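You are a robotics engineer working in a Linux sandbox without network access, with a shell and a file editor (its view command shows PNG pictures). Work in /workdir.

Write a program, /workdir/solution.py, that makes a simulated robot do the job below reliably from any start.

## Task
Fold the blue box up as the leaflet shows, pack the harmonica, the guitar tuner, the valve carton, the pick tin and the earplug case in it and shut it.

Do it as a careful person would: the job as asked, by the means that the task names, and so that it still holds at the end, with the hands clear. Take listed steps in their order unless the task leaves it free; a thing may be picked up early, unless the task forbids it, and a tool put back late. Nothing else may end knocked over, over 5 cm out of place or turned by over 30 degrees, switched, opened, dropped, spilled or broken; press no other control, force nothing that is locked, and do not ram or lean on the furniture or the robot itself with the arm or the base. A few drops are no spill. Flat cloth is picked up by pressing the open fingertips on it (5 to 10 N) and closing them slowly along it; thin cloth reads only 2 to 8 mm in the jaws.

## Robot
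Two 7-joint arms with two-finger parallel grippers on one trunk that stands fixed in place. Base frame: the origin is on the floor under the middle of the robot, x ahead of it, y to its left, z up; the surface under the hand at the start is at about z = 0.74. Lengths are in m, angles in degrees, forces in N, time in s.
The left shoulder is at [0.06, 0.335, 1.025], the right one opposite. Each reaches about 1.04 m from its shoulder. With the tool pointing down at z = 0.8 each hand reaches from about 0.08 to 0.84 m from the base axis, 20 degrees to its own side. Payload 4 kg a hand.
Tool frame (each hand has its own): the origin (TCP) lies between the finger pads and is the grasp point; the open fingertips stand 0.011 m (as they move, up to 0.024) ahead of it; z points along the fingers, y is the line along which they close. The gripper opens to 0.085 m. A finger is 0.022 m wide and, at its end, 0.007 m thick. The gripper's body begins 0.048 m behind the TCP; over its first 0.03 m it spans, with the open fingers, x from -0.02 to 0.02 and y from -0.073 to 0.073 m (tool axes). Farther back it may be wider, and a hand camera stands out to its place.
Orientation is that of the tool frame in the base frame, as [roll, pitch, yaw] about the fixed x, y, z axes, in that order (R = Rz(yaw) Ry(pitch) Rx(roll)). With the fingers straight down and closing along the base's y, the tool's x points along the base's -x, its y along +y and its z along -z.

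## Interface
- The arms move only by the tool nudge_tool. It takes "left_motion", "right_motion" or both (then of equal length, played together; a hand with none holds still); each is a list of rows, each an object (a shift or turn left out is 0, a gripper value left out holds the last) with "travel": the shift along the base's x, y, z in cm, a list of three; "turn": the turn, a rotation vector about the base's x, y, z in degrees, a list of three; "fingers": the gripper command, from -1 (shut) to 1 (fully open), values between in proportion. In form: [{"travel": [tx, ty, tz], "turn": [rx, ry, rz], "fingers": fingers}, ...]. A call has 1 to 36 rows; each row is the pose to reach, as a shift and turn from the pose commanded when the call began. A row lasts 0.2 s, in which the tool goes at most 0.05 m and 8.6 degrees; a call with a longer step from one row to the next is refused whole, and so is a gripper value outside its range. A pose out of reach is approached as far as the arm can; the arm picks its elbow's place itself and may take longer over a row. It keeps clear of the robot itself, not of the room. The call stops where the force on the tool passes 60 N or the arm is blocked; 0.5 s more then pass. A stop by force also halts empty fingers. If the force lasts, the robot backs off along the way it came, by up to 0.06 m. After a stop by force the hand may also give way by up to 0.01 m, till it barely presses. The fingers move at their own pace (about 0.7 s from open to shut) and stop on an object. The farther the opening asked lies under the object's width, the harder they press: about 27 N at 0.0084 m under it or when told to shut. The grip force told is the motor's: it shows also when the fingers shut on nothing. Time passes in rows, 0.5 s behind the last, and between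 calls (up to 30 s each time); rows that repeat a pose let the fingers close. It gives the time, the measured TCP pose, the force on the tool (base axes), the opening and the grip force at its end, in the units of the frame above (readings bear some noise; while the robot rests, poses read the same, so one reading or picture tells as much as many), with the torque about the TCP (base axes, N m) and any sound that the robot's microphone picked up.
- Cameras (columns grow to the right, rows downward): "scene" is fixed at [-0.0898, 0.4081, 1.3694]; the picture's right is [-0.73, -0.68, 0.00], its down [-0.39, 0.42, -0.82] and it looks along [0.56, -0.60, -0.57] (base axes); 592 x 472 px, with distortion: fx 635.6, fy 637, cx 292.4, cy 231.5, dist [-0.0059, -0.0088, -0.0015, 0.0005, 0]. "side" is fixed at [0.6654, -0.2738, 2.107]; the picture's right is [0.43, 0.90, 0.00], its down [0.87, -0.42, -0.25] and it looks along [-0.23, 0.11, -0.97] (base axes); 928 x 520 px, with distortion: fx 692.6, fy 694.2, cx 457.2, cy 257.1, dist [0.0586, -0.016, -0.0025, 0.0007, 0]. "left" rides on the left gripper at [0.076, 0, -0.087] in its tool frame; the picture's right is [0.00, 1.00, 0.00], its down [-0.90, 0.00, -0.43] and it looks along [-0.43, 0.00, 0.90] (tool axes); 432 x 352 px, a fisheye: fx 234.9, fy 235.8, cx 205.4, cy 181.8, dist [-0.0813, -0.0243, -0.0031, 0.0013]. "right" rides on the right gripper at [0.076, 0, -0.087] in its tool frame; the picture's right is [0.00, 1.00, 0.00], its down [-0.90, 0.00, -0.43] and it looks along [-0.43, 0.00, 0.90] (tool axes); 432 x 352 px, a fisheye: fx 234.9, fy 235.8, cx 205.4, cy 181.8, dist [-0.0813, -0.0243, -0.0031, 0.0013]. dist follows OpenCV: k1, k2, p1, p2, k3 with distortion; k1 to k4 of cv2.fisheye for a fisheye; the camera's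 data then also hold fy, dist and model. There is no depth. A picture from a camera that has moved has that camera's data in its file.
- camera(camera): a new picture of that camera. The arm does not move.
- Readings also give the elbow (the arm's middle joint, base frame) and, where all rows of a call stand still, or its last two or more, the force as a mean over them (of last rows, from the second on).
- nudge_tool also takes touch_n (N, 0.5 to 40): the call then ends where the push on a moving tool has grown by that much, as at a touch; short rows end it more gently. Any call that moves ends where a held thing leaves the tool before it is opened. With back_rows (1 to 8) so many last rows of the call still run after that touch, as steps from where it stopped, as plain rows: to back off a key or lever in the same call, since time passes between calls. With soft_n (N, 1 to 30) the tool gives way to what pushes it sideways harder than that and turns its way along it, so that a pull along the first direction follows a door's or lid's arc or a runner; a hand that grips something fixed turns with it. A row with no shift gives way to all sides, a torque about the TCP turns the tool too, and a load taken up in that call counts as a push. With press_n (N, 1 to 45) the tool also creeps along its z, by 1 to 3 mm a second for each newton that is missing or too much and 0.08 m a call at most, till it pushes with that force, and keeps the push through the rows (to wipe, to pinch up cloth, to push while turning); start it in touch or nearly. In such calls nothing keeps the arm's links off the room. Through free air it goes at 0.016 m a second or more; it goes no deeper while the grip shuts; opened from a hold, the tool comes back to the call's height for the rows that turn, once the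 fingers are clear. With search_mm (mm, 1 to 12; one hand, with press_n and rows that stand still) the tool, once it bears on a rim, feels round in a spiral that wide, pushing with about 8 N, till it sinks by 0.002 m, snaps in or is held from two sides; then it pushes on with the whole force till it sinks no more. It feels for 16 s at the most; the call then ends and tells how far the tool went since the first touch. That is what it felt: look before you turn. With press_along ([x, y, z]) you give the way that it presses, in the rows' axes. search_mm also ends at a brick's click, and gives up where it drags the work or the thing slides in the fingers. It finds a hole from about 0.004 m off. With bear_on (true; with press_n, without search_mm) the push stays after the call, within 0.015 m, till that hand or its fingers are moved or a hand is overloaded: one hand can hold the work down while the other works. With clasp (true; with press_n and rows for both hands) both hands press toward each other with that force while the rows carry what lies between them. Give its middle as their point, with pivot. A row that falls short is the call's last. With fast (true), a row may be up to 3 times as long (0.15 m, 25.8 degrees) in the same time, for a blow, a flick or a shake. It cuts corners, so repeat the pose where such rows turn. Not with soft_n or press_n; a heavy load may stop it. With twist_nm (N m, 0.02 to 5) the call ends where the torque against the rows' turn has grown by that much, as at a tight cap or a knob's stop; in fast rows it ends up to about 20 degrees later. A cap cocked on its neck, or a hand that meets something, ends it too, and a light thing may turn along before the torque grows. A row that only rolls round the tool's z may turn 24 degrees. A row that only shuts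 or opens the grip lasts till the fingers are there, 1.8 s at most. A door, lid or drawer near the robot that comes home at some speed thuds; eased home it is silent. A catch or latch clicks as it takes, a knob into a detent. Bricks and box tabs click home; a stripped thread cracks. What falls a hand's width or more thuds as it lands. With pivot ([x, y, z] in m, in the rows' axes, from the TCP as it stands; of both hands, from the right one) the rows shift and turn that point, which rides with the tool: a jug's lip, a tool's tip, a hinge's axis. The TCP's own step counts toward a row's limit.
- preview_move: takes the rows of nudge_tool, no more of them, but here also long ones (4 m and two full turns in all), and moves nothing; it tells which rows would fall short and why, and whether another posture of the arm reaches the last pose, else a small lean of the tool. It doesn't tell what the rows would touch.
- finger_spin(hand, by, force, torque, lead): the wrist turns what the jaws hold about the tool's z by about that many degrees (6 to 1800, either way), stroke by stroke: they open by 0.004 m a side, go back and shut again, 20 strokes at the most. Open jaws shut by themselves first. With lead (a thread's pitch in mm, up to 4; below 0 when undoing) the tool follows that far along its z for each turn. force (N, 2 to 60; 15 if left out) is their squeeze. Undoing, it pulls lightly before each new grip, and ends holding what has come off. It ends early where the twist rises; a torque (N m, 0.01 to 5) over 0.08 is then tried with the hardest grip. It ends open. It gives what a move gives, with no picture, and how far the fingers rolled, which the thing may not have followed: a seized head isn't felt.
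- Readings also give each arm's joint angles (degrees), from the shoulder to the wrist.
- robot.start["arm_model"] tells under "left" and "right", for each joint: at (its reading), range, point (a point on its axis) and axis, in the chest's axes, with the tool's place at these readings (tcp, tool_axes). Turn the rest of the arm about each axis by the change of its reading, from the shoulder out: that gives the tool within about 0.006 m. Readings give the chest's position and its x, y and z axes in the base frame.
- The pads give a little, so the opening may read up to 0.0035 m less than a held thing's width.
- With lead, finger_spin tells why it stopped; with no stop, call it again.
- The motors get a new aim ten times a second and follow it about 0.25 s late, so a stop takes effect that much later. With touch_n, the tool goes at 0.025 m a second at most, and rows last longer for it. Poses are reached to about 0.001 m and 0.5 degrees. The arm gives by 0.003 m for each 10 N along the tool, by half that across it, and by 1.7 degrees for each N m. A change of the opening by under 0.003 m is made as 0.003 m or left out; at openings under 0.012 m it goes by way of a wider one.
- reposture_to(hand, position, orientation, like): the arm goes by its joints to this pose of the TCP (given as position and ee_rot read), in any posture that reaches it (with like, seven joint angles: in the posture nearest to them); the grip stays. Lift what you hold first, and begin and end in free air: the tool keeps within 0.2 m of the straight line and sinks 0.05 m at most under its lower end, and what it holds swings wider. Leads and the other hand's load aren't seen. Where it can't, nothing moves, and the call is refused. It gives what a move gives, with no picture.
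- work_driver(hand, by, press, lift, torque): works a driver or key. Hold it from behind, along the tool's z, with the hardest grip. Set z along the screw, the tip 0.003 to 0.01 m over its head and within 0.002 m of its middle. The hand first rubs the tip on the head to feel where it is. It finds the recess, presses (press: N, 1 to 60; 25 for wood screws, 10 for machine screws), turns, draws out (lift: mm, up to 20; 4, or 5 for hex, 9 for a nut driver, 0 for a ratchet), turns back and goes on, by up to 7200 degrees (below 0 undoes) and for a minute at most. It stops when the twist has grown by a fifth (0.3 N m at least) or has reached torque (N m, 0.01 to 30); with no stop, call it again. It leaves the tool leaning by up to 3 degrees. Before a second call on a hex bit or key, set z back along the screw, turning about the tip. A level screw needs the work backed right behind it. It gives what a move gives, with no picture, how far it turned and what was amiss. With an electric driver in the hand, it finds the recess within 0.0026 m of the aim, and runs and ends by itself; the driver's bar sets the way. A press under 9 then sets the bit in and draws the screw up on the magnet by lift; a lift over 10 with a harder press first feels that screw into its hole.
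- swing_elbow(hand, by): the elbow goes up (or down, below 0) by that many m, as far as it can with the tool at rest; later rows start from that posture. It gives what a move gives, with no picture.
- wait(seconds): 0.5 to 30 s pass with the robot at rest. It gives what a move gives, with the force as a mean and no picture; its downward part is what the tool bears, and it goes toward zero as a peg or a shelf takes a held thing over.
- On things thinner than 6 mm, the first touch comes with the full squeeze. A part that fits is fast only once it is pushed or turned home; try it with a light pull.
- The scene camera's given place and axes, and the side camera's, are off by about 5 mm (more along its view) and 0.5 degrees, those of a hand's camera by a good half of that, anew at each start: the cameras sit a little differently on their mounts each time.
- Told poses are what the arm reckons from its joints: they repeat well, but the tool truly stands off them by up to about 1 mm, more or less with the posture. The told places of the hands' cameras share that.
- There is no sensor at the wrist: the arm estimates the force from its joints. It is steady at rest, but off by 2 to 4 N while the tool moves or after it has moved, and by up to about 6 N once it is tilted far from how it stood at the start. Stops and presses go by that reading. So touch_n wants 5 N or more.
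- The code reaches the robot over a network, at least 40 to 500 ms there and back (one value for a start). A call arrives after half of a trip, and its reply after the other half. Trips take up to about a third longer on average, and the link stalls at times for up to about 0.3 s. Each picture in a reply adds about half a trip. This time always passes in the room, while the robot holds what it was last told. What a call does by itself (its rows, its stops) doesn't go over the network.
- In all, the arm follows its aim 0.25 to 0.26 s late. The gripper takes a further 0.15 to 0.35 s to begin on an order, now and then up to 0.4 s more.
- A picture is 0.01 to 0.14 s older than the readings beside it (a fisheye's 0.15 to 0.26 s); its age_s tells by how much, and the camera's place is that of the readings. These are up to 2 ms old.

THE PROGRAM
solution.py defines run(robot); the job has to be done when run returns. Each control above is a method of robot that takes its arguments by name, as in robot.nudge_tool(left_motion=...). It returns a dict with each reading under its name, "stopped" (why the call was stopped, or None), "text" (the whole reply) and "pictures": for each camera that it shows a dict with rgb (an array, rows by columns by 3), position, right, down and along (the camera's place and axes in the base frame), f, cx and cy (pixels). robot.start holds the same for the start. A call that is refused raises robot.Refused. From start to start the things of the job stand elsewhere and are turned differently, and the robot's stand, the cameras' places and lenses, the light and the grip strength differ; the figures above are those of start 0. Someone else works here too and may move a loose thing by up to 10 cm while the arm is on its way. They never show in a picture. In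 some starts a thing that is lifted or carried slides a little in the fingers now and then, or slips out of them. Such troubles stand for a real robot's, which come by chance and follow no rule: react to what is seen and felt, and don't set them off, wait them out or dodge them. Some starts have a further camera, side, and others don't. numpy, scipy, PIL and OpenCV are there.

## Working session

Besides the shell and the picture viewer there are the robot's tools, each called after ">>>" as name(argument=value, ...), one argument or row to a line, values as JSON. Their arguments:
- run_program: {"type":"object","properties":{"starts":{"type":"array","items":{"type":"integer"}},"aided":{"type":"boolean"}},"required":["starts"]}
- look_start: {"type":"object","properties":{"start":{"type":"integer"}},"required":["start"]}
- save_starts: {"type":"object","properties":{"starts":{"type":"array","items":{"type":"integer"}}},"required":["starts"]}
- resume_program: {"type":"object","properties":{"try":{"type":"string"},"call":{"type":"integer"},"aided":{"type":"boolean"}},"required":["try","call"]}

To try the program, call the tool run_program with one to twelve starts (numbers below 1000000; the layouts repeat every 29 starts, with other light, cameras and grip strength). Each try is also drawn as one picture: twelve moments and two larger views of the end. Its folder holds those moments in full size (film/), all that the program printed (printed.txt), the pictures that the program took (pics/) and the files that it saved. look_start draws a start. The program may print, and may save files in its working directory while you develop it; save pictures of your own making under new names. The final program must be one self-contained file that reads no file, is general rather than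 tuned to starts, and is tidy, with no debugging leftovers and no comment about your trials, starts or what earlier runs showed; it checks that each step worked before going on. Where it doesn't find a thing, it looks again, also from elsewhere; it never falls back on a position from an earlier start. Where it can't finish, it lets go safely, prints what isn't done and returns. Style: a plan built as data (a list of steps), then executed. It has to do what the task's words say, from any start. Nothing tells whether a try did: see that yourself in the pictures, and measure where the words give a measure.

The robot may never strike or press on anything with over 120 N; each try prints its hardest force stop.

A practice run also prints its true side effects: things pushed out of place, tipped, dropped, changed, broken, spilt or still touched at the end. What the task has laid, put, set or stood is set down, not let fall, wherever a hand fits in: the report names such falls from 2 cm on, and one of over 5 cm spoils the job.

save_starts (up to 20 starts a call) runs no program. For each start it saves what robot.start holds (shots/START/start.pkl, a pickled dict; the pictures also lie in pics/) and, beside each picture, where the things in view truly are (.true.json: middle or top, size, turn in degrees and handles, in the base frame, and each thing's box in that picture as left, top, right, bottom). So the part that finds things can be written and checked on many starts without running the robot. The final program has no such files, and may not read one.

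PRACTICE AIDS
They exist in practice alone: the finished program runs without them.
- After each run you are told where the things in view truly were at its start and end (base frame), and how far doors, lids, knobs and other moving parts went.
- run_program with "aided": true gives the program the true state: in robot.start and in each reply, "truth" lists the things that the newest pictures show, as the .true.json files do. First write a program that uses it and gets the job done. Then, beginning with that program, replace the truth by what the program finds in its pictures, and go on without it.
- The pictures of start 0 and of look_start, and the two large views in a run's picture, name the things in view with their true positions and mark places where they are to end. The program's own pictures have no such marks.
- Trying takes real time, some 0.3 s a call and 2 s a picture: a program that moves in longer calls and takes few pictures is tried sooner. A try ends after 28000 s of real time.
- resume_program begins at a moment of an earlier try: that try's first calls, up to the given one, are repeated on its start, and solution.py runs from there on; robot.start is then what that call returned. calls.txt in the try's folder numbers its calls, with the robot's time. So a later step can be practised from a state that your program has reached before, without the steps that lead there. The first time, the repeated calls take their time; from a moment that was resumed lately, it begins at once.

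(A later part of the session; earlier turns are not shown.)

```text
truly, parts that move: blue box right side turns from 90 (shut) to 0 (open) degrees: 0 at the start, 0 to 146.6 on the way, 89.6 at the end; blue box right back ear turns from 90 (shut) to 0 (open) degrees: 0 at the start, -27.9 to 147.6 on the way, 89.5 at the end; blue box back wall turns from 90 (shut) to 0 (open) degrees: -0 at the start, -0.7 to 90.5 on the way, 87.7 at the end; blue box right front ear turns from 90 (shut) to 0 (open) degrees: -0 at the start, -27.9 to 148.3 on the way, 89.6 at the end; blue box front wall turns from 90 (shut) to 0 (open) degrees: -0 at the start, -0.2 to 90.5 on the way, 89.5 at the end; blue box right lid wing turns from 90 (shut) to 0 (open) degrees: 0 at the start, 0 to 164.3 on the way, 97.9 at the end; blue box lid turns from 90 (shut) to 0 (open) degrees: 0 at the start, -0.2 to 92.9 on the way, 92.9 at the end; blue box wall top turns from 90 (shut) to 0 (open) degrees: -0 at the start, -0.1 to 95 on the way, 90.4 at the end
The box is folded, packed and shut.

start 252: the program ran to its end; ended at 1302 s after 548 calls; force stops 0; side effects: none; picture: runs/093_start252/film.png
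truly, at the start (base frame, m): blue box middle [0.378, -0.123, 0.741], turned -176.0 degrees; harmonica middle [0.367, 0.153, 0.749], turned 164.0 degrees; blue box inside top [0.378, -0.124, 0.743], turned -176.0 degrees; guitar tuner middle [0.503, 0.256, 0.748], turned 122.0 degrees; valve carton middle [0.512, 0.111, 0.752], turned 33.0 degrees; pick tin middle [0.296, 0.363, 0.749], turned 67.0 degrees; earplug case middle [0.305, 0.284, 0.749], turned -142.0 degrees; blue box front wall middle [0.37, -0.014, 0.741], turned to -0.0 degrees (shut 90.0, open 0.0); blue box wall top middle [0.368, 0.015, 0.741], turned to -0.0 degrees (shut 90.0, open 0.0); blue box inner wall middle [0.366, 0.045, 0.741], turned to -0.0 degrees (shut 90.0, open 0.0); blue box left front ear middle [0.493, -0.007, 0.741], turned to -0.0 degrees (shut 90.0, open 0.0); blue box right front ear middle [0.248, -0.024, 0.741], turned to -0.0 degrees (shut 90.0, open 0.0); blue box left side middle [0.501, -0.114, 0.741], turned to 0.0 degrees (shut 90.0, open 0.0); blue box right side middle [0.255, -0.131, 0.741], turned to 0.0 degrees (shut 90.0, open 0.0); blue box back wall middle [0.385, -0.231, 0.741], turned to -0.0 degrees (shut 90.0, open 0.0); blue box left back ear middle [0.508, -0.221, 0.741], turned to 0.0 degrees (shut 90.0, open 0.0)
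truly, at the end (base frame, m): blue box middle [0.358, -0.152, 0.741], turned -165.0 degrees; harmonica middle [0.368, -0.202, 0.752], turned -165.0 degrees; blue box inside top [0.359, -0.153, 0.743], turned -165.0 degrees; guitar tuner middle [0.377, -0.129, 0.751], turned 104.0 degrees; valve carton middle [0.334, -0.14, 0.755], turned -75.0 degrees; pick tin middle [0.307, -0.165, 0.752], turned 105.0 degrees; earplug case middle [0.417, -0.135, 0.752], turned -75.0 degrees; blue box wall top middle [0.338, -0.076, 0.795], turned to 90.3 degrees (shut 90.0, open 0.0); blue box front wall middle [0.337, -0.073, 0.768], turned to 89.5 degrees (shut 90.0, open 0.0); blue box inner wall middle [0.339, -0.079, 0.768], turned to 90.2 degrees (shut 90.0, open 0.0); blue box lid flap middle [0.34, -0.083, 0.771], turned to 85.5 degrees (shut 90.0, open 0.0); blue box lid middle [0.36, -0.158, 0.794], turned to 92.9 degrees (shut 90.0, open 0.0); blue box right front ear middle [0.273, -0.093, 0.768], turned to 89.6 degrees (shut 90.0, open 0.0); blue box left front ear middle [0.403, -0.058, 0.768], turned to 89.6 degrees (shut 90.0, open 0.0); blue box back wall middle [0.38, -0.231, 0.768], turned to 87.7 degrees (shut 90.0, open 0.0); blue box right back ear middle [0.314, -0.245, 0.768], turned to 89.5 degrees (shut 90.0, open 0.0)
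truly, parts that move: blue box front wall turns from 90 (shut) to 0 (open) degrees: -0 at the start, -0.2 to 90.6 on the way, 89.5 at the end; blue box wall top turns from 90 (shut) to 0 (open) degrees: -0 at the start, -0 to 95 on the way, 90.3 at the end; blue box inner wall turns from 90 (shut) to 0 (open) degrees: -0 at the start, -0 to 154.9 on the way, 90.2 at the end; blue box left front ear turns from 90 (shut) to 0 (open) degrees: -0 at the start, -27.9 to 148 on the way, 89.6 at the end; blue box right front ear turns from 90 (shut) to 0 (open) degrees: -0 at the start, -27.9 to 148.3 on the way, 89.6 at the end; blue box left side turns from 90 (shut) to 0 (open) degrees: 0 at the start, 0 to 146.8 on the way, 89.6 at the end; blue box right side turns from 90 (shut) to 0 (open) degrees: 0 at the start, 0 to 146.5 on the way, 89.6 at the end; blue box back wall turns from 90 (shut) to 0 (open) degrees: -0 at the start, -0.6 to 90.5 on the way, 87.7 at the end
roll the inner wall in and lock it: the left hand was stopped: stopped in row 2 (left hand): the held thing left the tool; the commanded pose is now the measured one; the front wall stands at 50 degrees
The box is folded, packed and shut.

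start 253: the program ran to its end; ended at 1317 s after 533 calls; force stops 0; side effects: none; picture: runs/093_start253/film.png
truly, at the start (base frame, m): blue box middle [0.458, -0.254, 0.741], turned 163.0 degrees; harmonica middle [0.556, 0.066, 0.749], turned 99.0 degrees; blue box inside top [0.458, -0.256, 0.743], turned 163.0 degrees; guitar tuner middle [0.514, 0.241, 0.748], turned -6.0 degrees; valve carton middle [0.662, 0.128, 0.752], turned -169.0 degrees; pick tin middle [0.361, 0.028, 0.749], turned 97.0 degrees; earplug case middle [0.458, 0.158, 0.749], turned 145.0 degrees; blue box left side middle [0.576, -0.29, 0.741], turned to 0.0 degrees (shut 90.0, open 0.0); blue box front wall middle [0.489, -0.15, 0.741], turned to -0.0 degrees (shut 90.0, open 0.0); blue box back wall middle [0.427, -0.358, 0.741], turned to -0.0 degrees (shut 90.0, open 0.0); folded orange t-shirt middle [0.463, 0.44, 0.771], turned -89.0 degrees; blue box wall top middle [0.498, -0.122, 0.741], turned to -0.0 degrees (shut 90.0, open 0.0); blue box right side middle [0.34, -0.219, 0.741], turned to 0.0 degrees (shut 90.0, open 0.0); blue box left front ear middle [0.607, -0.186, 0.741], turned to -0.0 degrees (shut 90.0, open 0.0); blue box left back ear middle [0.545, -0.392, 0.741], turned to 0.0 degrees (shut 90.0, open 0.0); blue box inner wall middle [0.506, -0.094, 0.741], turned to -0.0 degrees (shut 90.0, open 0.0)
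truly, at the end (base frame, m): blue box middle [0.47, -0.199, 0.741], turned -178.0 degrees; harmonica middle [0.467, -0.25, 0.752], turned -178.0 degrees; blue box inside top [0.47, -0.2, 0.743], turned -178.0 degrees; guitar tuner middle [0.494, -0.182, 0.751], turned -89.0 degrees; valve carton middle [0.45, -0.184, 0.755], turned 91.0 degrees; pick tin middle [0.417, -0.2, 0.752], turned 91.0 degrees; earplug case middle [0.53, -0.196, 0.752], turned -89.0 degrees; blue box wall top middle [0.468, -0.12, 0.794], turned to 90.6 degrees (shut 90.0, open 0.0); blue box front wall middle [0.468, -0.117, 0.768], turned to 89.5 degrees (shut 90.0, open 0.0); blue box inner wall middle [0.468, -0.123, 0.768], turned to 89.9 degrees (shut 90.0, open 0.0); blue box lid middle [0.47, -0.206, 0.794], turned to 92.7 degrees (shut 90.0, open 0.0); blue box lid flap middle [0.468, -0.128, 0.771], turned to 85.7 degrees (shut 90.0, open 0.0); blue box right front ear middle [0.4, -0.122, 0.768], turned to 89.6 degrees (shut 90.0, open 0.0); blue box left front ear middle [0.535, -0.118, 0.768], turned to 89.6 degrees (shut 90.0, open 0.0); blue box back wall middle [0.472, -0.281, 0.768], turned to 87.7 degrees (shut 90.0, open 0.0); blue box right back ear middle [0.405, -0.279, 0.768], turned to 89.5 degrees (shut 90.0, open 0.0)
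truly, parts that move: blue box left side turns from 90 (shut) to 0 (open) degrees: 0 at the start, 0 to 146.8 on the way, 89.7 at the end; blue box front wall turns from 90 (shut) to 0 (open) degrees: -0 at the start, -0.2 to 90.6 on the way, 89.5 at the end; blue box back wall turns from 90 (shut) to 0 (open) degrees: -0 at the start, -0.6 to 90.4 on the way, 87.7 at the end; blue box wall top turns from 90 (shut) to 0 (open) degrees: -0 at the start, -0 to 95 on the way, 90.6 at the end; blue box right side turns from 90 (shut) to 0 (open) degrees: 0 at the start, 0 to 145.7 on the way, 89.6 at the end; blue box left front ear turns from 90 (shut) to 0 (open) degrees: -0 at the start, -27.9 to 145.6 on the way, 89.6 at the end; blue box left back ear turns from 90 (shut) to 0 (open) degrees: 0 at the start, -27.9 to 147.2 on the way, 89.6 at the end; blue box inner wall turns from 90 (shut) to 0 (open) degrees: -0 at the start, -0 to 153.5 on the way, 89.9 at the end
pack the harmonica: the left hand was stopped: stopped in row 5 (left hand): the held thing left the tool; the commanded pose is now the measured one; it is not seen in its place
The box is folded, packed and shut.

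start 254: the program ran to its end; ended at 1356 s after 513 calls; force stops 0; side effects: none; picture: runs/093_start254/film.png
truly, at the start (base frame, m): blue box middle [0.453, -0.257, 0.741], turned 175.0 degrees; harmonica middle [0.378, 0.079, 0.749], turned -73.0 degrees; blue box inside top [0.453, -0.259, 0.743], turned 175.0 degrees; guitar tuner middle [0.644, 0.092, 0.748], turned 117.0 degrees; valve carton middle [0.44, 0.073, 0.752], turned 94.0 degrees; pick tin middle [0.54, 0.102, 0.749], turned 133.0 degrees; earplug case middle [0.53, 0.232, 0.749], turned -167.0 degrees; blue box left side middle [0.576, -0.267, 0.741], turned to 0.0 degrees (shut 90.0, open 0.0); blue box front wall middle [0.462, -0.149, 0.741], turned to -0.0 degrees (shut 90.0, open 0.0); blue box back wall middle [0.444, -0.365, 0.741], turned to -0.0 degrees (shut 90.0, open 0.0); blue box wall top middle [0.465, -0.12, 0.741], turned to -0.0 degrees (shut 90.0, open 0.0); blue box left front ear middle [0.585, -0.16, 0.741], turned to -0.0 degrees (shut 90.0, open 0.0); blue box left back ear middle [0.567, -0.375, 0.741], turned to 0.0 degrees (shut 90.0, open 0.0); blue box right side middle [0.33, -0.247, 0.741], turned to 0.0 degrees (shut 90.0, open 0.0); folded orange t-shirt middle [0.463, 0.44, 0.771], turned -89.0 degrees; blue box inner wall middle [0.467, -0.09, 0.741], turned to -0.0 degrees (shut 90.0, open 0.0)
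truly, at the end (base frame, m): blue box middle [0.498, -0.176, 0.741], turned 179.0 degrees; harmonica middle [0.494, -0.226, 0.752], turned -2.0 degrees; blue box inside top [0.498, -0.178, 0.743], turned 179.0 degrees; guitar tuner middle [0.523, -0.159, 0.751], turned 88.0 degrees; valve carton middle [0.475, -0.16, 0.755], turned 88.0 degrees; pick tin middle [0.44, -0.173, 0.752], turned 88.0 degrees; earplug case middle [0.559, -0.176, 0.752], turned -92.0 degrees; blue box wall top middle [0.5, -0.098, 0.795], turned to 89.8 degrees (shut 90.0, open 0.0); blue box front wall middle [0.5, -0.094, 0.768], turned to 89.5 degrees (shut 90.0, open 0.0); blue box inner wall middle [0.5, -0.101, 0.768], turned to 90.7 degrees (shut 90.0, open 0.0); blue box lid flap middle [0.5, -0.106, 0.77], turned to 85.1 degrees (shut 90.0, open 0.0); blue box lid middle [0.498, -0.183, 0.793], turned to 93.4 degrees (shut 90.0, open 0.0); blue box right front ear middle [0.432, -0.096, 0.768], turned to 89.6 degrees (shut 90.0, open 0.0); blue box left front ear middle [0.567, -0.1, 0.768], turned to 89.6 degrees (shut 90.0, open 0.0); blue box back wall middle [0.496, -0.259, 0.768], turned to 87.7 degrees (shut 90.0, open 0.0); blue box right back ear middle [0.429, -0.253, 0.768], turned to 89.5 degrees (shut 90.0, open 0.0)
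truly, parts that move: blue box left side turns from 90 (shut) to 0 (open) degrees: 0 at the start, 0 to 144.7 on the way, 89.6 at the end; blue box front wall turns from 90 (shut) to 0 (open) degrees: -0 at the start, -0.2 to 90.5 on the way, 89.5 at the end; blue box back wall turns from 90 (shut) to 0 (open) degrees: -0 at the start, -0.4 to 90.4 on the way, 87.7 at the end; blue box wall top turns from 90 (shut) to 0 (open) degrees: -0 at the start, -0 to 94.8 on the way, 89.8 at the end; blue box left front ear turns from 90 (shut) to 0 (open) degrees: -0 at the start, -23.6 to 145.7 on the way, 89.6 at the end; blue box left back ear turns from 90 (shut) to 0 (open) degrees: 0 at the start, -23.5 to 147.3 on the way, 89.5 at the end; blue box right side turns from 90 (shut) to 0 (open) degrees: 0 at the start, 0 to 146.6 on the way, 89.6 at the end; blue box inner wall turns from 90 (shut) to 0 (open) degrees: -0 at the start, -0 to 154.9 on the way, 90.7 at the end
The box is folded, packed and shut.

start 255: the program ran to its end; ended at 1208 s after 507 calls; force stops 0; side effects: none; picture: runs/093_start255/film.png
truly, at the start (base frame, m): blue box middle [0.453, -0.158, 0.741], turned 175.0 degrees; harmonica middle [0.322, 0.332, 0.749], turned 81.0 degrees; blue box inside top [0.452, -0.16, 0.743], turned 175.0 degrees; guitar tuner middle [0.58, 0.219, 0.748], turned 155.0 degrees; valve carton middle [0.518, 0.32, 0.752], turned 83.0 degrees; pick tin middle [0.595, 0.106, 0.749], turned -135.0 degrees; earplug case middle [0.503, 0.139, 0.749], turned -108.0 degrees; folded orange t-shirt middle [0.463, 0.59, 0.771], turned -89.0 degrees; blue box front wall middle [0.461, -0.051, 0.741], turned to -0.0 degrees (shut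 90.0, open 0.0); blue box wall top middle [0.464, -0.021, 0.741], turned to -0.0 degrees (shut 90.0, open 0.0); orange t-shirt middle [0.715, 0.545, 0.778], its own corners (two of the hem, then the upper outer ends) [[0.703, 0.526, 0.745], [0.712, 0.577, 0.746], [0.685, 0.633, 0.745], [0.776, 0.495, 0.745]], the middle of its top edge [0.708, 0.57, 0.813], 18% lying open; blue box inner wall middle [0.466, 0.009, 0.741], turned to -0.0 degrees (shut 90.0, open 0.0); folded orange t-shirt middle [0.473, 0.595, 0.75], turned -91.0 degrees; blue box right front ear middle [0.339, -0.041, 0.741], turned to -0.0 degrees (shut 90.0, open 0.0); blue box left front ear middle [0.584, -0.061, 0.741], turned to -0.0 degrees (shut 90.0, open 0.0); blue box right side middle [0.33, -0.149, 0.741], turned to 0.0 degrees (shut 90.0, open 0.0)
truly, at the end (base frame, m): blue box middle [0.472, -0.078, 0.741], turned -177.0 degrees; harmonica middle [0.47, -0.129, 0.752], turned -177.0 degrees; blue box inside top [0.472, -0.08, 0.743], turned -177.0 degrees; guitar tuner middle [0.496, -0.06, 0.751], turned 92.0 degrees; valve carton middle [0.448, -0.062, 0.755], turned 93.0 degrees; pick tin middle [0.409, -0.08, 0.752], turned -87.0 degrees; earplug case middle [0.533, -0.073, 0.752], turned -87.0 degrees; blue box wall top middle [0.468, 0.001, 0.795], turned to 89.4 degrees (shut 90.0, open 0.0); blue box front wall middle [0.468, 0.004, 0.768], turned to 89.5 degrees (shut 90.0, open 0.0); blue box inner wall middle [0.468, -0.003, 0.768], turned to 91.1 degrees (shut 90.0, open 0.0); blue box lid middle [0.472, -0.085, 0.794], turned to 93.0 degrees (shut 90.0, open 0.0); blue box lid flap middle [0.468, -0.007, 0.771], turned to 85.5 degrees (shut 90.0, open 0.0); blue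 box right front ear middle [0.401, -0.003, 0.768], turned to 89.6 degrees (shut 90.0, open 0.0); blue box left front ear middle [0.535, 0.004, 0.768], turned to 89.6 degrees (shut 90.0, open 0.0); blue box back wall middle [0.476, -0.16, 0.768], turned to 87.7 degrees (shut 90.0, open 0.0); blue box right back ear middle [0.409, -0.16, 0.768], turned to 89.5 degrees (shut 90.0, open 0.0)
truly, parts that move: blue box front wall turns from 90 (shut) to 0 (open) degrees: -0 at the start, -0.2 to 90.5 on the way, 89.5 at the end; blue box wall top turns from 90 (shut) to 0 (open) degrees: -0 at the start, -0 to 95 on the way, 89.4 at the end; blue box inner wall turns from 90 (shut) to 0 (open) degrees: -0 at the start, -0 to 154.9 on the way, 91.1 at the end; blue box right front ear turns from 90 (shut) to 0 (open) degrees: -0 at the start, -27.9 to 148.8 on the way, 89.6 at the end; blue box left front ear turns from 90 (shut) to 0 (open) degrees: -0 at the start, -26.6 to 146.3 on the way, 89.6 at the end; blue box right side turns from 90 (shut) to 0 (open) degrees: 0 at the start, 0 to 146.8 on the way, 89.6 at the end; blue box left side turns from 90 (shut) to 0 (open) degrees: 0 at the start, 0 to 145.8 on the way, 89.6 at the end; blue box back wall turns from 90 (shut) to 0 (open) degrees: -0 at the start, -0.7 to 90.4 on the way, 87.7 at the end
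The box is folded, packed and shut.

start 372: the program ran to its end; ended at 1362 s after 590 calls; force stops 0; side effects: none; picture: runs/093_start372/film.png
truly, at the start (base frame, m): blue box middle [0.558, -0.347, 0.741], turned 166.0 degrees; harmonica middle [0.445, -0.094, 0.749], turned 64.0 degrees; blue box inside top [0.558, -0.349, 0.743], turned 166.0 degrees; guitar tuner middle [0.681, -0.041, 0.748], turned -62.0 degrees; valve carton middle [0.569, 0.078, 0.752], turned 134.0 degrees; pick tin middle [0.744, 0.072, 0.749], turned 3.0 degrees; earplug case middle [0.456, 0.049, 0.749], turned -134.0 degrees; blue box right side middle [0.439, -0.317, 0.741], turned to 0.0 degrees (shut 90.0, open 0.0); blue box back wall middle [0.531, -0.452, 0.741], turned to -0.0 degrees (shut 90.0, open 0.0); blue box front wall middle [0.585, -0.242, 0.741], turned to -0.0 degrees (shut 90.0, open 0.0); blue box right back ear middle [0.412, -0.421, 0.741], turned to 0.0 degrees (shut 90.0, open 0.0); blue box right front ear middle [0.466, -0.212, 0.741], turned to -0.0 degrees (shut 90.0, open 0.0); blue box wall top middle [0.592, -0.213, 0.741], turned to -0.0 degrees (shut 90.0, open 0.0); blue box left side middle [0.677, -0.378, 0.741], turned to 0.0 degrees (shut 90.0, open 0.0); blue box inner wall middle [0.6, -0.185, 0.741], turned to -0.0 degrees (shut 90.0, open 0.0); blue box left back ear middle [0.651, -0.482, 0.741], turned to 0.0 degrees (shut 90.0, open 0.0)
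truly, at the end (base frame, m): blue box middle [0.467, -0.153, 0.741], turned -179.0 degrees; harmonica middle [0.468, -0.203, 0.752], turned -178.0 degrees; blue box inside top [0.467, -0.154, 0.743], turned -179.0 degrees; guitar tuner middle [0.491, -0.134, 0.751], turned -89.0 degrees; valve carton middle [0.443, -0.135, 0.755], turned 92.0 degrees; pick tin middle [0.406, -0.153, 0.752], turned 91.0 degrees; earplug case middle [0.529, -0.149, 0.752], turned -89.0 degrees; blue box wall top middle [0.465, -0.074, 0.795], turned to 90.2 degrees (shut 90.0, open 0.0); blue box front wall middle [0.465, -0.071, 0.768], turned to 89.5 degrees (shut 90.0, open 0.0); blue box lid flap middle [0.465, -0.082, 0.773], turned to 86.2 degrees (shut 90.0, open 0.0); blue box inner wall middle [0.465, -0.077, 0.768], turned to 90.3 degrees (shut 90.0, open 0.0); blue box lid middle [0.467, -0.16, 0.795], turned to 92.2 degrees (shut 90.0, open 0.0); blue box right front ear middle [0.397, -0.076, 0.768], turned to 89.6 degrees (shut 90.0, open 0.0); blue box left front ear middle [0.532, -0.073, 0.768], turned to 89.6 degrees (shut 90.0, open 0.0); blue box back wall middle [0.468, -0.235, 0.768], turned to 87.6 degrees (shut 90.0, open 0.0); blue box left back ear middle [0.536, -0.23, 0.768], turned to 89.5 degrees (shut 90.0, open 0.0)
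truly, parts that move: blue box right side turns from 90 (shut) to 0 (open) degrees: 0 at the start, 0 to 145.9 on the way, 89.6 at the end; blue box back wall turns from 90 (shut) to 0 (open) degrees: -0 at the start, -0.7 to 90.4 on the way, 87.6 at the end; blue box front wall turns from 90 (shut) to 0 (open) degrees: -0 at the start, -0.2 to 90.5 on the way, 89.5 at the end; blue box right back ear turns from 90 (shut) to 0 (open) degrees: 0 at the start, -26.9 to 146.2 on the way, 89.5 at the end; blue box right front ear turns from 90 (shut) to 0 (open) degrees: -0 at the start, -26.9 to 146.7 on the way, 89.6 at the end; blue box wall top turns from 90 (shut) to 0 (open) degrees: -0 at the start, -0 to 95.1 on the way, 90.2 at the end; blue box left side turns from 90 (shut) to 0 (open) degrees: 0 at the start, 0 to 146.5 on the way, 89.7 at the end; blue box inner wall turns from 90 (shut) to 0 (open) degrees: -0 at the start, -0 to 154.4 on the way, 90.3 at the end
The box is folded, packed and shut.

start 257: the program ran to its end; ended at 1238 s after 535 calls; force stops 0; side effects: none; picture: runs/093_start257/film.png
truly, at the start (base frame, m): blue box middle [0.556, -0.241, 0.741], turned -165.0 degrees; harmonica middle [0.392, 0.136, 0.749], turned -92.0 degrees; blue box inside top [0.556, -0.243, 0.743], turned -165.0 degrees; guitar tuner middle [0.634, 0.141, 0.748], turned 51.0 degrees; valve carton middle [0.462, 0.092, 0.752], turned 86.0 degrees; pick tin middle [0.428, 0.243, 0.749], turned -34.0 degrees; earplug case middle [0.482, 0.008, 0.749], turned 126.0 degrees; blue box right side middle [0.437, -0.273, 0.741], turned to 0.0 degrees (shut 90.0, open 0.0); blue box back wall middle [0.584, -0.346, 0.741], turned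 to -0.0 degrees (shut 90.0, open 0.0); blue box front wall middle [0.528, -0.137, 0.741], turned to -0.0 degrees (shut 90.0, open 0.0); blue box wall top middle [0.521, -0.108, 0.741], turned to -0.0 degrees (shut 90.0, open 0.0); blue box right back ear middle [0.464, -0.377, 0.741], turned to 0.0 degrees (shut 90.0, open 0.0); blue box left side middle [0.675, -0.21, 0.741], turned to 0.0 degrees (shut 90.0, open 0.0); blue box right front ear middle [0.41, -0.169, 0.741], turned to -0.0 degrees (shut 90.0, open 0.0); blue box inner wall middle [0.513, -0.079, 0.741], turned to -0.0 degrees (shut 90.0, open 0.0); blue box left back ear middle [0.702, -0.314, 0.741], turned to 0.0 degrees (shut 90.0, open 0.0)
truly, at the end (base frame, m): blue box middle [0.471, -0.178, 0.741], turned -177.0 degrees; harmonica middle [0.469, -0.229, 0.752], turned 3.0 degrees; blue box inside top [0.471, -0.18, 0.743], turned -177.0 degrees; guitar tuner middle [0.495, -0.16, 0.751], turned -87.0 degrees; valve carton middle [0.448, -0.159, 0.755], turned 92.0 degrees; pick tin middle [0.416, -0.179, 0.752], turned -88.0 degrees; earplug case middle [0.532, -0.173, 0.752], turned 93.0 degrees; blue box wall top middle [0.467, -0.099, 0.794], turned to 90.8 degrees (shut 90.0, open 0.0); blue box front wall middle [0.467, -0.096, 0.768], turned to 89.5 degrees (shut 90.0, open 0.0); blue box inner wall middle [0.467, -0.103, 0.768], turned to 89.7 degrees (shut 90.0, open 0.0); blue box lid flap middle [0.467, -0.107, 0.77], turned to 85.3 degrees (shut 90.0, open 0.0); blue box lid middle [0.471, -0.185, 0.793], turned to 93.1 degrees (shut 90.0, open 0.0); blue box right front ear middle [0.4, -0.103, 0.768], turned to 89.6 degrees (shut 90.0, open 0.0); blue box left front ear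 middle [0.534, -0.096, 0.768], turned to 89.6 degrees (shut 90.0, open 0.0); blue box back wall middle [0.475, -0.26, 0.768], turned to 87.7 degrees (shut 90.0, open 0.0); blue box right back ear middle [0.407, -0.26, 0.768], turned to 89.5 degrees (shut 90.0, open 0.0)
truly, parts that move: blue box right side turns from 90 (shut) to 0 (open) degrees: 0 at the start, 0 to 143.3 on the way, 89.6 at the end; blue box back wall turns from 90 (shut) to 0 (open) degrees: -0 at the start, -0.8 to 90.4 on the way, 87.7 at the end; blue box front wall turns from 90 (shut) to 0 (open) degrees: -0 at the start, -0.2 to 90.5 on the way, 89.5 at the end; blue box wall top turns from 90 (shut) to 0 (open) degrees: -0 at the start, -0 to 95 on the way, 90.8 at the end; blue box right back ear turns from 90 (shut) to 0 (open) degrees: 0 at the start, -19.9 to 147.7 on the way, 89.5 at the end; blue box left side turns from 90 (shut) to 0 (open) degrees: 0 at the start, 0 to 145.9 on the way, 89.6 at the end; blue box right front ear turns from 90 (shut) to 0 (open) degrees: -0 at the start, -19.9 to 148 on the way, 89.6 at the end; blue box inner wall turns from 90 (shut) to 0 (open) degrees: -0 at the start, -0 to 154.9 on the way, 89.7 at the end
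The box is folded, packed and shut.

start 258: the program ran to its end; ended at 1249 s after 544 calls; force stops 0; side effects: none; picture: runs/093_start258/film.png
truly, at the start (base frame, m): blue box middle [0.381, -0.305, 0.741], turned -171.0 degrees; harmonica middle [0.321, 0.132, 0.749], turned -74.0 degrees; blue box inside top [0.381, -0.307, 0.743], turned -171.0 degrees; guitar tuner middle [0.528, 0.109, 0.748], turned -165.0 degrees; valve carton middle [0.343, -0.004, 0.752], turned 127.0 degrees; pick tin middle [0.487, 0.008, 0.749], turned 79.0 degrees; earplug case middle [0.431, 0.124, 0.749], turned -39.0 degrees; box leaflet middle [0.708, -0.335, 0.873], turned -94.0 degrees; blue box left back ear middle [0.519, -0.393, 0.741], turned to 0.0 degrees (shut 90.0, open 0.0); blue box left side middle [0.503, -0.286, 0.741], turned to 0.0 degrees (shut 90.0, open 0.0); blue box back wall middle [0.398, -0.412, 0.741], turned to -0.0 degrees (shut 90.0, open 0.0); blue box left lid wing middle [0.525, -0.5, 0.741], turned to 0.0 degrees (shut 90.0, open 0.0); blue box lid middle [0.414, -0.514, 0.741], turned to 0.0 degrees (shut 90.0, open 0.0); blue box left front ear middle [0.486, -0.18, 0.741], turned to -0.0 degrees (shut 90.0, open 0.0); blue box front wall middle [0.364, -0.198, 0.741], turned to -0.0 degrees (shut 90.0, open 0.0); blue box right back ear middle [0.276, -0.43, 0.741], turned to 0.0 degrees (shut 90.0, open 0.0)
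truly, at the end (base frame, m): blue box middle [0.458, -0.18, 0.741], turned -180.0 degrees; harmonica middle [0.458, -0.232, 0.752], turned 1.0 degrees; blue box inside top [0.458, -0.182, 0.743], turned -180.0 degrees; guitar tuner middle [0.485, -0.161, 0.751], turned 90.0 degrees; valve carton middle [0.437, -0.165, 0.755], turned 90.0 degrees; pick tin middle [0.397, -0.179, 0.752], turned 91.0 degrees; earplug case middle [0.523, -0.179, 0.752], turned 90.0 degrees; blue box wall top middle [0.458, -0.102, 0.794], turned to 90.8 degrees (shut 90.0, open 0.0); blue box front wall middle [0.458, -0.099, 0.768], turned to 89.5 degrees (shut 90.0, open 0.0); blue box inner wall middle [0.458, -0.105, 0.768], turned to 89.7 degrees (shut 90.0, open 0.0); blue box lid flap middle [0.458, -0.11, 0.77], turned to 85.3 degrees (shut 90.0, open 0.0); blue box lid middle [0.458, -0.187, 0.793], turned to 93.2 degrees (shut 90.0, open 0.0); blue box right front ear middle [0.391, -0.102, 0.768], turned to 89.6 degrees (shut 90.0, open 0.0); blue box left front ear middle [0.525, -0.102, 0.768], turned to 89.6 degrees (shut 90.0, open 0.0); blue box back wall middle [0.458, -0.263, 0.768], turned to 87.7 degrees (shut 90.0, open 0.0); blue box right back ear middle [0.391, -0.259, 0.768], turned to 89.5 degrees (shut 90.0, open 0.0)
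truly, parts that move: blue box left back ear turns from 90 (shut) to 0 (open) degrees: 0 at the start, -27.9 to 148.7 on the way, 89.4 at the end; blue box left side turns from 90 (shut) to 0 (open) degrees: 0 at the start, 0 to 146.7 on the way, 89.6 at the end; blue box back wall turns from 90 (shut) to 0 (open) degrees: -0 at the start, -1 to 90.4 on the way, 87.7 at the end; blue box left lid wing turns from 90 (shut) to 0 (open) degrees: 0 at the start, 0 to 163.5 on the way, 97.4 at the end; blue box lid turns from 90 (shut) to 0 (open) degrees: 0 at the start, -0.2 to 93.2 on the way, 93.2 at the end; blue box left front ear turns from 90 (shut) to 0 (open) degrees: -0 at the start, -27.9 to 147.1 on the way, 89.6 at the end; blue box front wall turns from 90 (shut) to 0 (open) degrees: -0 at the start, -0.2 to 90.5 on the way, 89.5 at the end; blue box right back ear turns from 90 (shut) to 0 (open) degrees: 0 at the start, -22 to 147.6 on the way, 89.5 at the end
pack the harmonica: the left hand was stopped: stopped in row 9 (left hand): the held thing left the tool; the commanded pose is now the measured one; it is not seen in its place
The box is folded, packed and shut.

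start 259: the program ran to its end; ended at 1213 s after 523 calls; force stops 0; side effects: none; picture: runs/093_start259/film.png
truly, at the start (base frame, m): blue box middle [0.391, -0.111, 0.741], turned -168.0 degrees; harmonica middle [0.368, 0.267, 0.749], turned 109.0 degrees; blue box inside top [0.392, -0.112, 0.743], turned -168.0 degrees; guitar tuner middle [0.296, 0.154, 0.748], turned 138.0 degrees; valve carton middle [0.401, 0.158, 0.752], turned -5.0 degrees; pick tin middle [0.407, 0.397, 0.749], turned 98.0 degrees; earplug case middle [0.57, 0.326, 0.749], turned -95.0 degrees; folded orange t-shirt middle [0.413, 0.59, 0.771], turned -89.0 degrees; folded orange t-shirt middle [0.423, 0.594, 0.75], turned -91.0 degrees; blue box front wall middle [0.369, -0.005, 0.741], turned to -0.0 degrees (shut 90.0, open 0.0); orange t-shirt middle [0.665, 0.544, 0.778], its own corners (two of the hem, then the upper outer ends) [[0.653, 0.525, 0.745], [0.662, 0.577, 0.746], [0.636, 0.633, 0.745], [0.726, 0.495, 0.745]], the middle of its top edge [0.658, 0.57, 0.813], 18% lying open; blue box wall top middle [0.363, 0.024, 0.741], turned to -0.0 degrees (shut 90.0, open 0.0); blue box inner wall middle [0.357, 0.053, 0.741], turned to -0.0 degrees (shut 90.0, open 0.0); blue box left front ear middle [0.49, 0.02, 0.741], turned to -0.0 degrees (shut 90.0, open 0.0); blue box right front ear middle [0.249, -0.031, 0.741], turned to -0.0 degrees (shut 90.0, open 0.0); card tray middle [0.665, 0.555, 0.762], turned -90.0 degrees
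truly, at the end (base frame, m): blue box middle [0.458, -0.08, 0.741], turned -177.0 degrees; harmonica middle [0.459, -0.129, 0.752], turned -177.0 degrees; guitar tuner middle [0.482, -0.061, 0.751], turned 93.0 degrees; valve carton middle [0.435, -0.064, 0.755], turned -87.0 degrees; pick tin middle [0.397, -0.081, 0.752], turned 93.0 degrees; earplug case middle [0.519, -0.074, 0.752], turned -87.0 degrees; blue box wall top middle [0.454, -0.002, 0.795], turned to 90.0 degrees (shut 90.0, open 0.0); blue box front wall middle [0.453, 0.002, 0.768], turned to 89.5 degrees (shut 90.0, open 0.0); blue box inner wall middle [0.454, -0.005, 0.768], turned to 90.5 degrees (shut 90.0, open 0.0); blue box lid middle [0.458, -0.087, 0.793], turned to 93.3 degrees (shut 90.0, open 0.0); blue box lid flap middle [0.454, -0.009, 0.77], turned to 85.2 degrees (shut 90.0, open 0.0); blue box right front ear middle [0.386, -0.005, 0.768], turned to 89.6 degrees (shut 90.0, open 0.0); blue box back wall middle [0.462, -0.163, 0.768], turned to 87.7 degrees (shut 90.0, open 0.0); blue box left back ear middle [0.529, -0.155, 0.768], turned to 89.5 degrees (shut 90.0, open 0.0); blue box right lid wing middle [0.369, -0.089, 0.773], turned to 99.1 degrees (shut 90.0, open 0.0); blue box left lid wing middle [0.547, -0.079, 0.773], turned to 98.4 degrees (shut 90.0, open 0.0)
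truly, parts that move: blue box front wall turns from 90 (shut) to 0 (open) degrees: -0 at the start, -0.2 to 90.5 on the way, 89.5 at the end; blue box wall top turns from 90 (shut) to 0 (open) degrees: -0 at the start, -0 to 95 on the way, 90 at the end; blue box inner wall turns from 90 (shut) to 0 (open) degrees: -0 at the start, -0 to 154.9 on the way, 90.5 at the end; blue box left front ear turns from 90 (shut) to 0 (open) degrees: -0 at the start, -27.9 to 146.9 on the way, 89.6 at the end; blue box right front ear turns from 90 (shut) to 0 (open) degrees: -0 at the start, -27.9 to 145.1 on the way, 89.6 at the end; blue box left side turns from 90 (shut) to 0 (open) degrees: 0 at the start, 0 to 146.7 on the way, 89.6 at the end; blue box right side turns from 90 (shut) to 0 (open) degrees: 0 at the start, 0 to 146.5 on the way, 89.7 at the end; blue box back wall turns from 90 (shut) to 0 (open) degrees: -0 at the start, -0.8 to 90.4 on the way, 87.7 at the end
The box is folded, packed and shut.

start 260: the program ran to its end; ended at 1271 s after 505 calls; force stops 0; side effects: none; picture: runs/093_start260/film.png
truly, at the start (base frame, m): blue box middle [0.481, -0.095, 0.741], turned -178.0 degrees; harmonica middle [0.415, 0.168, 0.749], turned 52.0 degrees; blue box inside top [0.481, -0.097, 0.743], turned -178.0 degrees; guitar tuner middle [0.657, 0.069, 0.748], turned 173.0 degrees; valve carton middle [0.474, 0.293, 0.752], turned -112.0 degrees; pick tin middle [0.51, 0.186, 0.749], turned 114.0 degrees; earplug case middle [0.678, 0.173, 0.749], turned -119.0 degrees; folded orange t-shirt middle [0.513, 0.49, 0.771], turned -89.0 degrees; folded orange t-shirt middle [0.523, 0.494, 0.75], turned -91.0 degrees; blue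 box right side middle [0.358, -0.1, 0.741], turned to 0.0 degrees (shut 90.0, open 0.0); blue box back wall middle [0.485, -0.203, 0.741], turned to -0.0 degrees (shut 90.0, open 0.0); orange t-shirt middle [0.765, 0.444, 0.778], its own corners (two of the hem, then the upper outer ends) [[0.753, 0.425, 0.745], [0.762, 0.477, 0.746], [0.736, 0.533, 0.745], [0.826, 0.395, 0.745]], the middle of its top edge [0.758, 0.47, 0.813], 18% lying open; blue box right back ear middle [0.362, -0.207, 0.741], turned to 0.0 degrees (shut 90.0, open 0.0); blue box front wall middle [0.477, 0.013, 0.741], turned to -0.0 degrees (shut 90.0, open 0.0); blue box inner wall middle [0.475, 0.072, 0.741], turned to -0.0 degrees (shut 90.0, open 0.0); blue box right front ear middle [0.354, 0.008, 0.741], turned to -0.0 degrees (shut 90.0, open 0.0)
truly, at the end (base frame, m): blue box middle [0.468, -0.155, 0.741], turned -179.0 degrees; harmonica middle [0.469, -0.205, 0.752], turned -180.0 degrees; blue box inside top [0.468, -0.157, 0.743], turned -179.0 degrees; guitar tuner middle [0.492, -0.138, 0.751], turned 90.0 degrees; valve carton middle [0.444, -0.136, 0.755], turned 90.0 degrees; pick tin middle [0.405, -0.153, 0.752], turned 90.0 degrees; earplug case middle [0.53, -0.153, 0.752], turned -90.0 degrees; blue box wall top middle [0.467, -0.077, 0.794], turned to 90.5 degrees (shut 90.0, open 0.0); blue box front wall middle [0.467, -0.073, 0.768], turned to 89.5 degrees (shut 90.0, open 0.0); blue box lid flap middle [0.467, -0.084, 0.773], turned to 86.2 degrees (shut 90.0, open 0.0); blue box inner wall middle [0.467, -0.08, 0.768], turned to 89.9 degrees (shut 90.0, open 0.0); blue box lid middle [0.468, -0.162, 0.795], turned to 92.3 degrees (shut 90.0, open 0.0); blue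 box right front ear middle [0.4, -0.078, 0.768], turned to 89.6 degrees (shut 90.0, open 0.0); blue box left front ear middle [0.535, -0.076, 0.768], turned to 89.6 degrees (shut 90.0, open 0.0); blue box back wall middle [0.469, -0.238, 0.768], turned to 87.6 degrees (shut 90.0, open 0.0); blue box left back ear middle [0.537, -0.233, 0.768], turned to 89.5 degrees (shut 90.0, open 0.0)
truly, parts that move: blue box right side turns from 90 (shut) to 0 (open) degrees: 0 at the start, 0 to 146.5 on the way, 89.6 at the end; blue box back wall turns from 90 (shut) to 0 (open) degrees: -0 at the start, -0.6 to 90.4 on the way, 87.6 at the end; blue box right back ear turns from 90 (shut) to 0 (open) degrees: 0 at the start, -27.9 to 148.9 on the way, 89.5 at the end; blue box front wall turns from 90 (shut) to 0 (open) degrees: -0 at the start, -0.2 to 90.5 on the way, 89.5 at the end; blue box inner wall turns from 90 (shut) to 0 (open) degrees: -0 at the start, -0 to 154.7 on the way, 89.9 at the end; blue box right front ear turns from 90 (shut) to 0 (open) degrees: -0 at the start, -27.9 to 147.2 on the way, 89.6 at the end; blue box left side turns from 90 (shut) to 0 (open) degrees: 0 at the start, 0 to 145.6 on the way, 89.6 at the end; blue box wall top turns from 90 (shut) to 0 (open) degrees: -0 at the start, -0 to 95.1 on the way, 90.5 at the end
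The box is folded, packed and shut.
```

```bash
cd /workdir/runs/093_start250 && ls; ls pics | wc -l; grep -n -i -E "stop|force|reach" calls.txt | cut -c1-260 | head -30; head -5 calls.txt | cut -c1-300
```

```text
calls.txt
film
film.png
pics
printed.txt
solution.py
196
1 0.8 s nudge_tool
2 6.2 s reposture_to
3 7.0 s nudge_tool
4 11.9 s reposture_to
5 13.8 s nudge_tool
```

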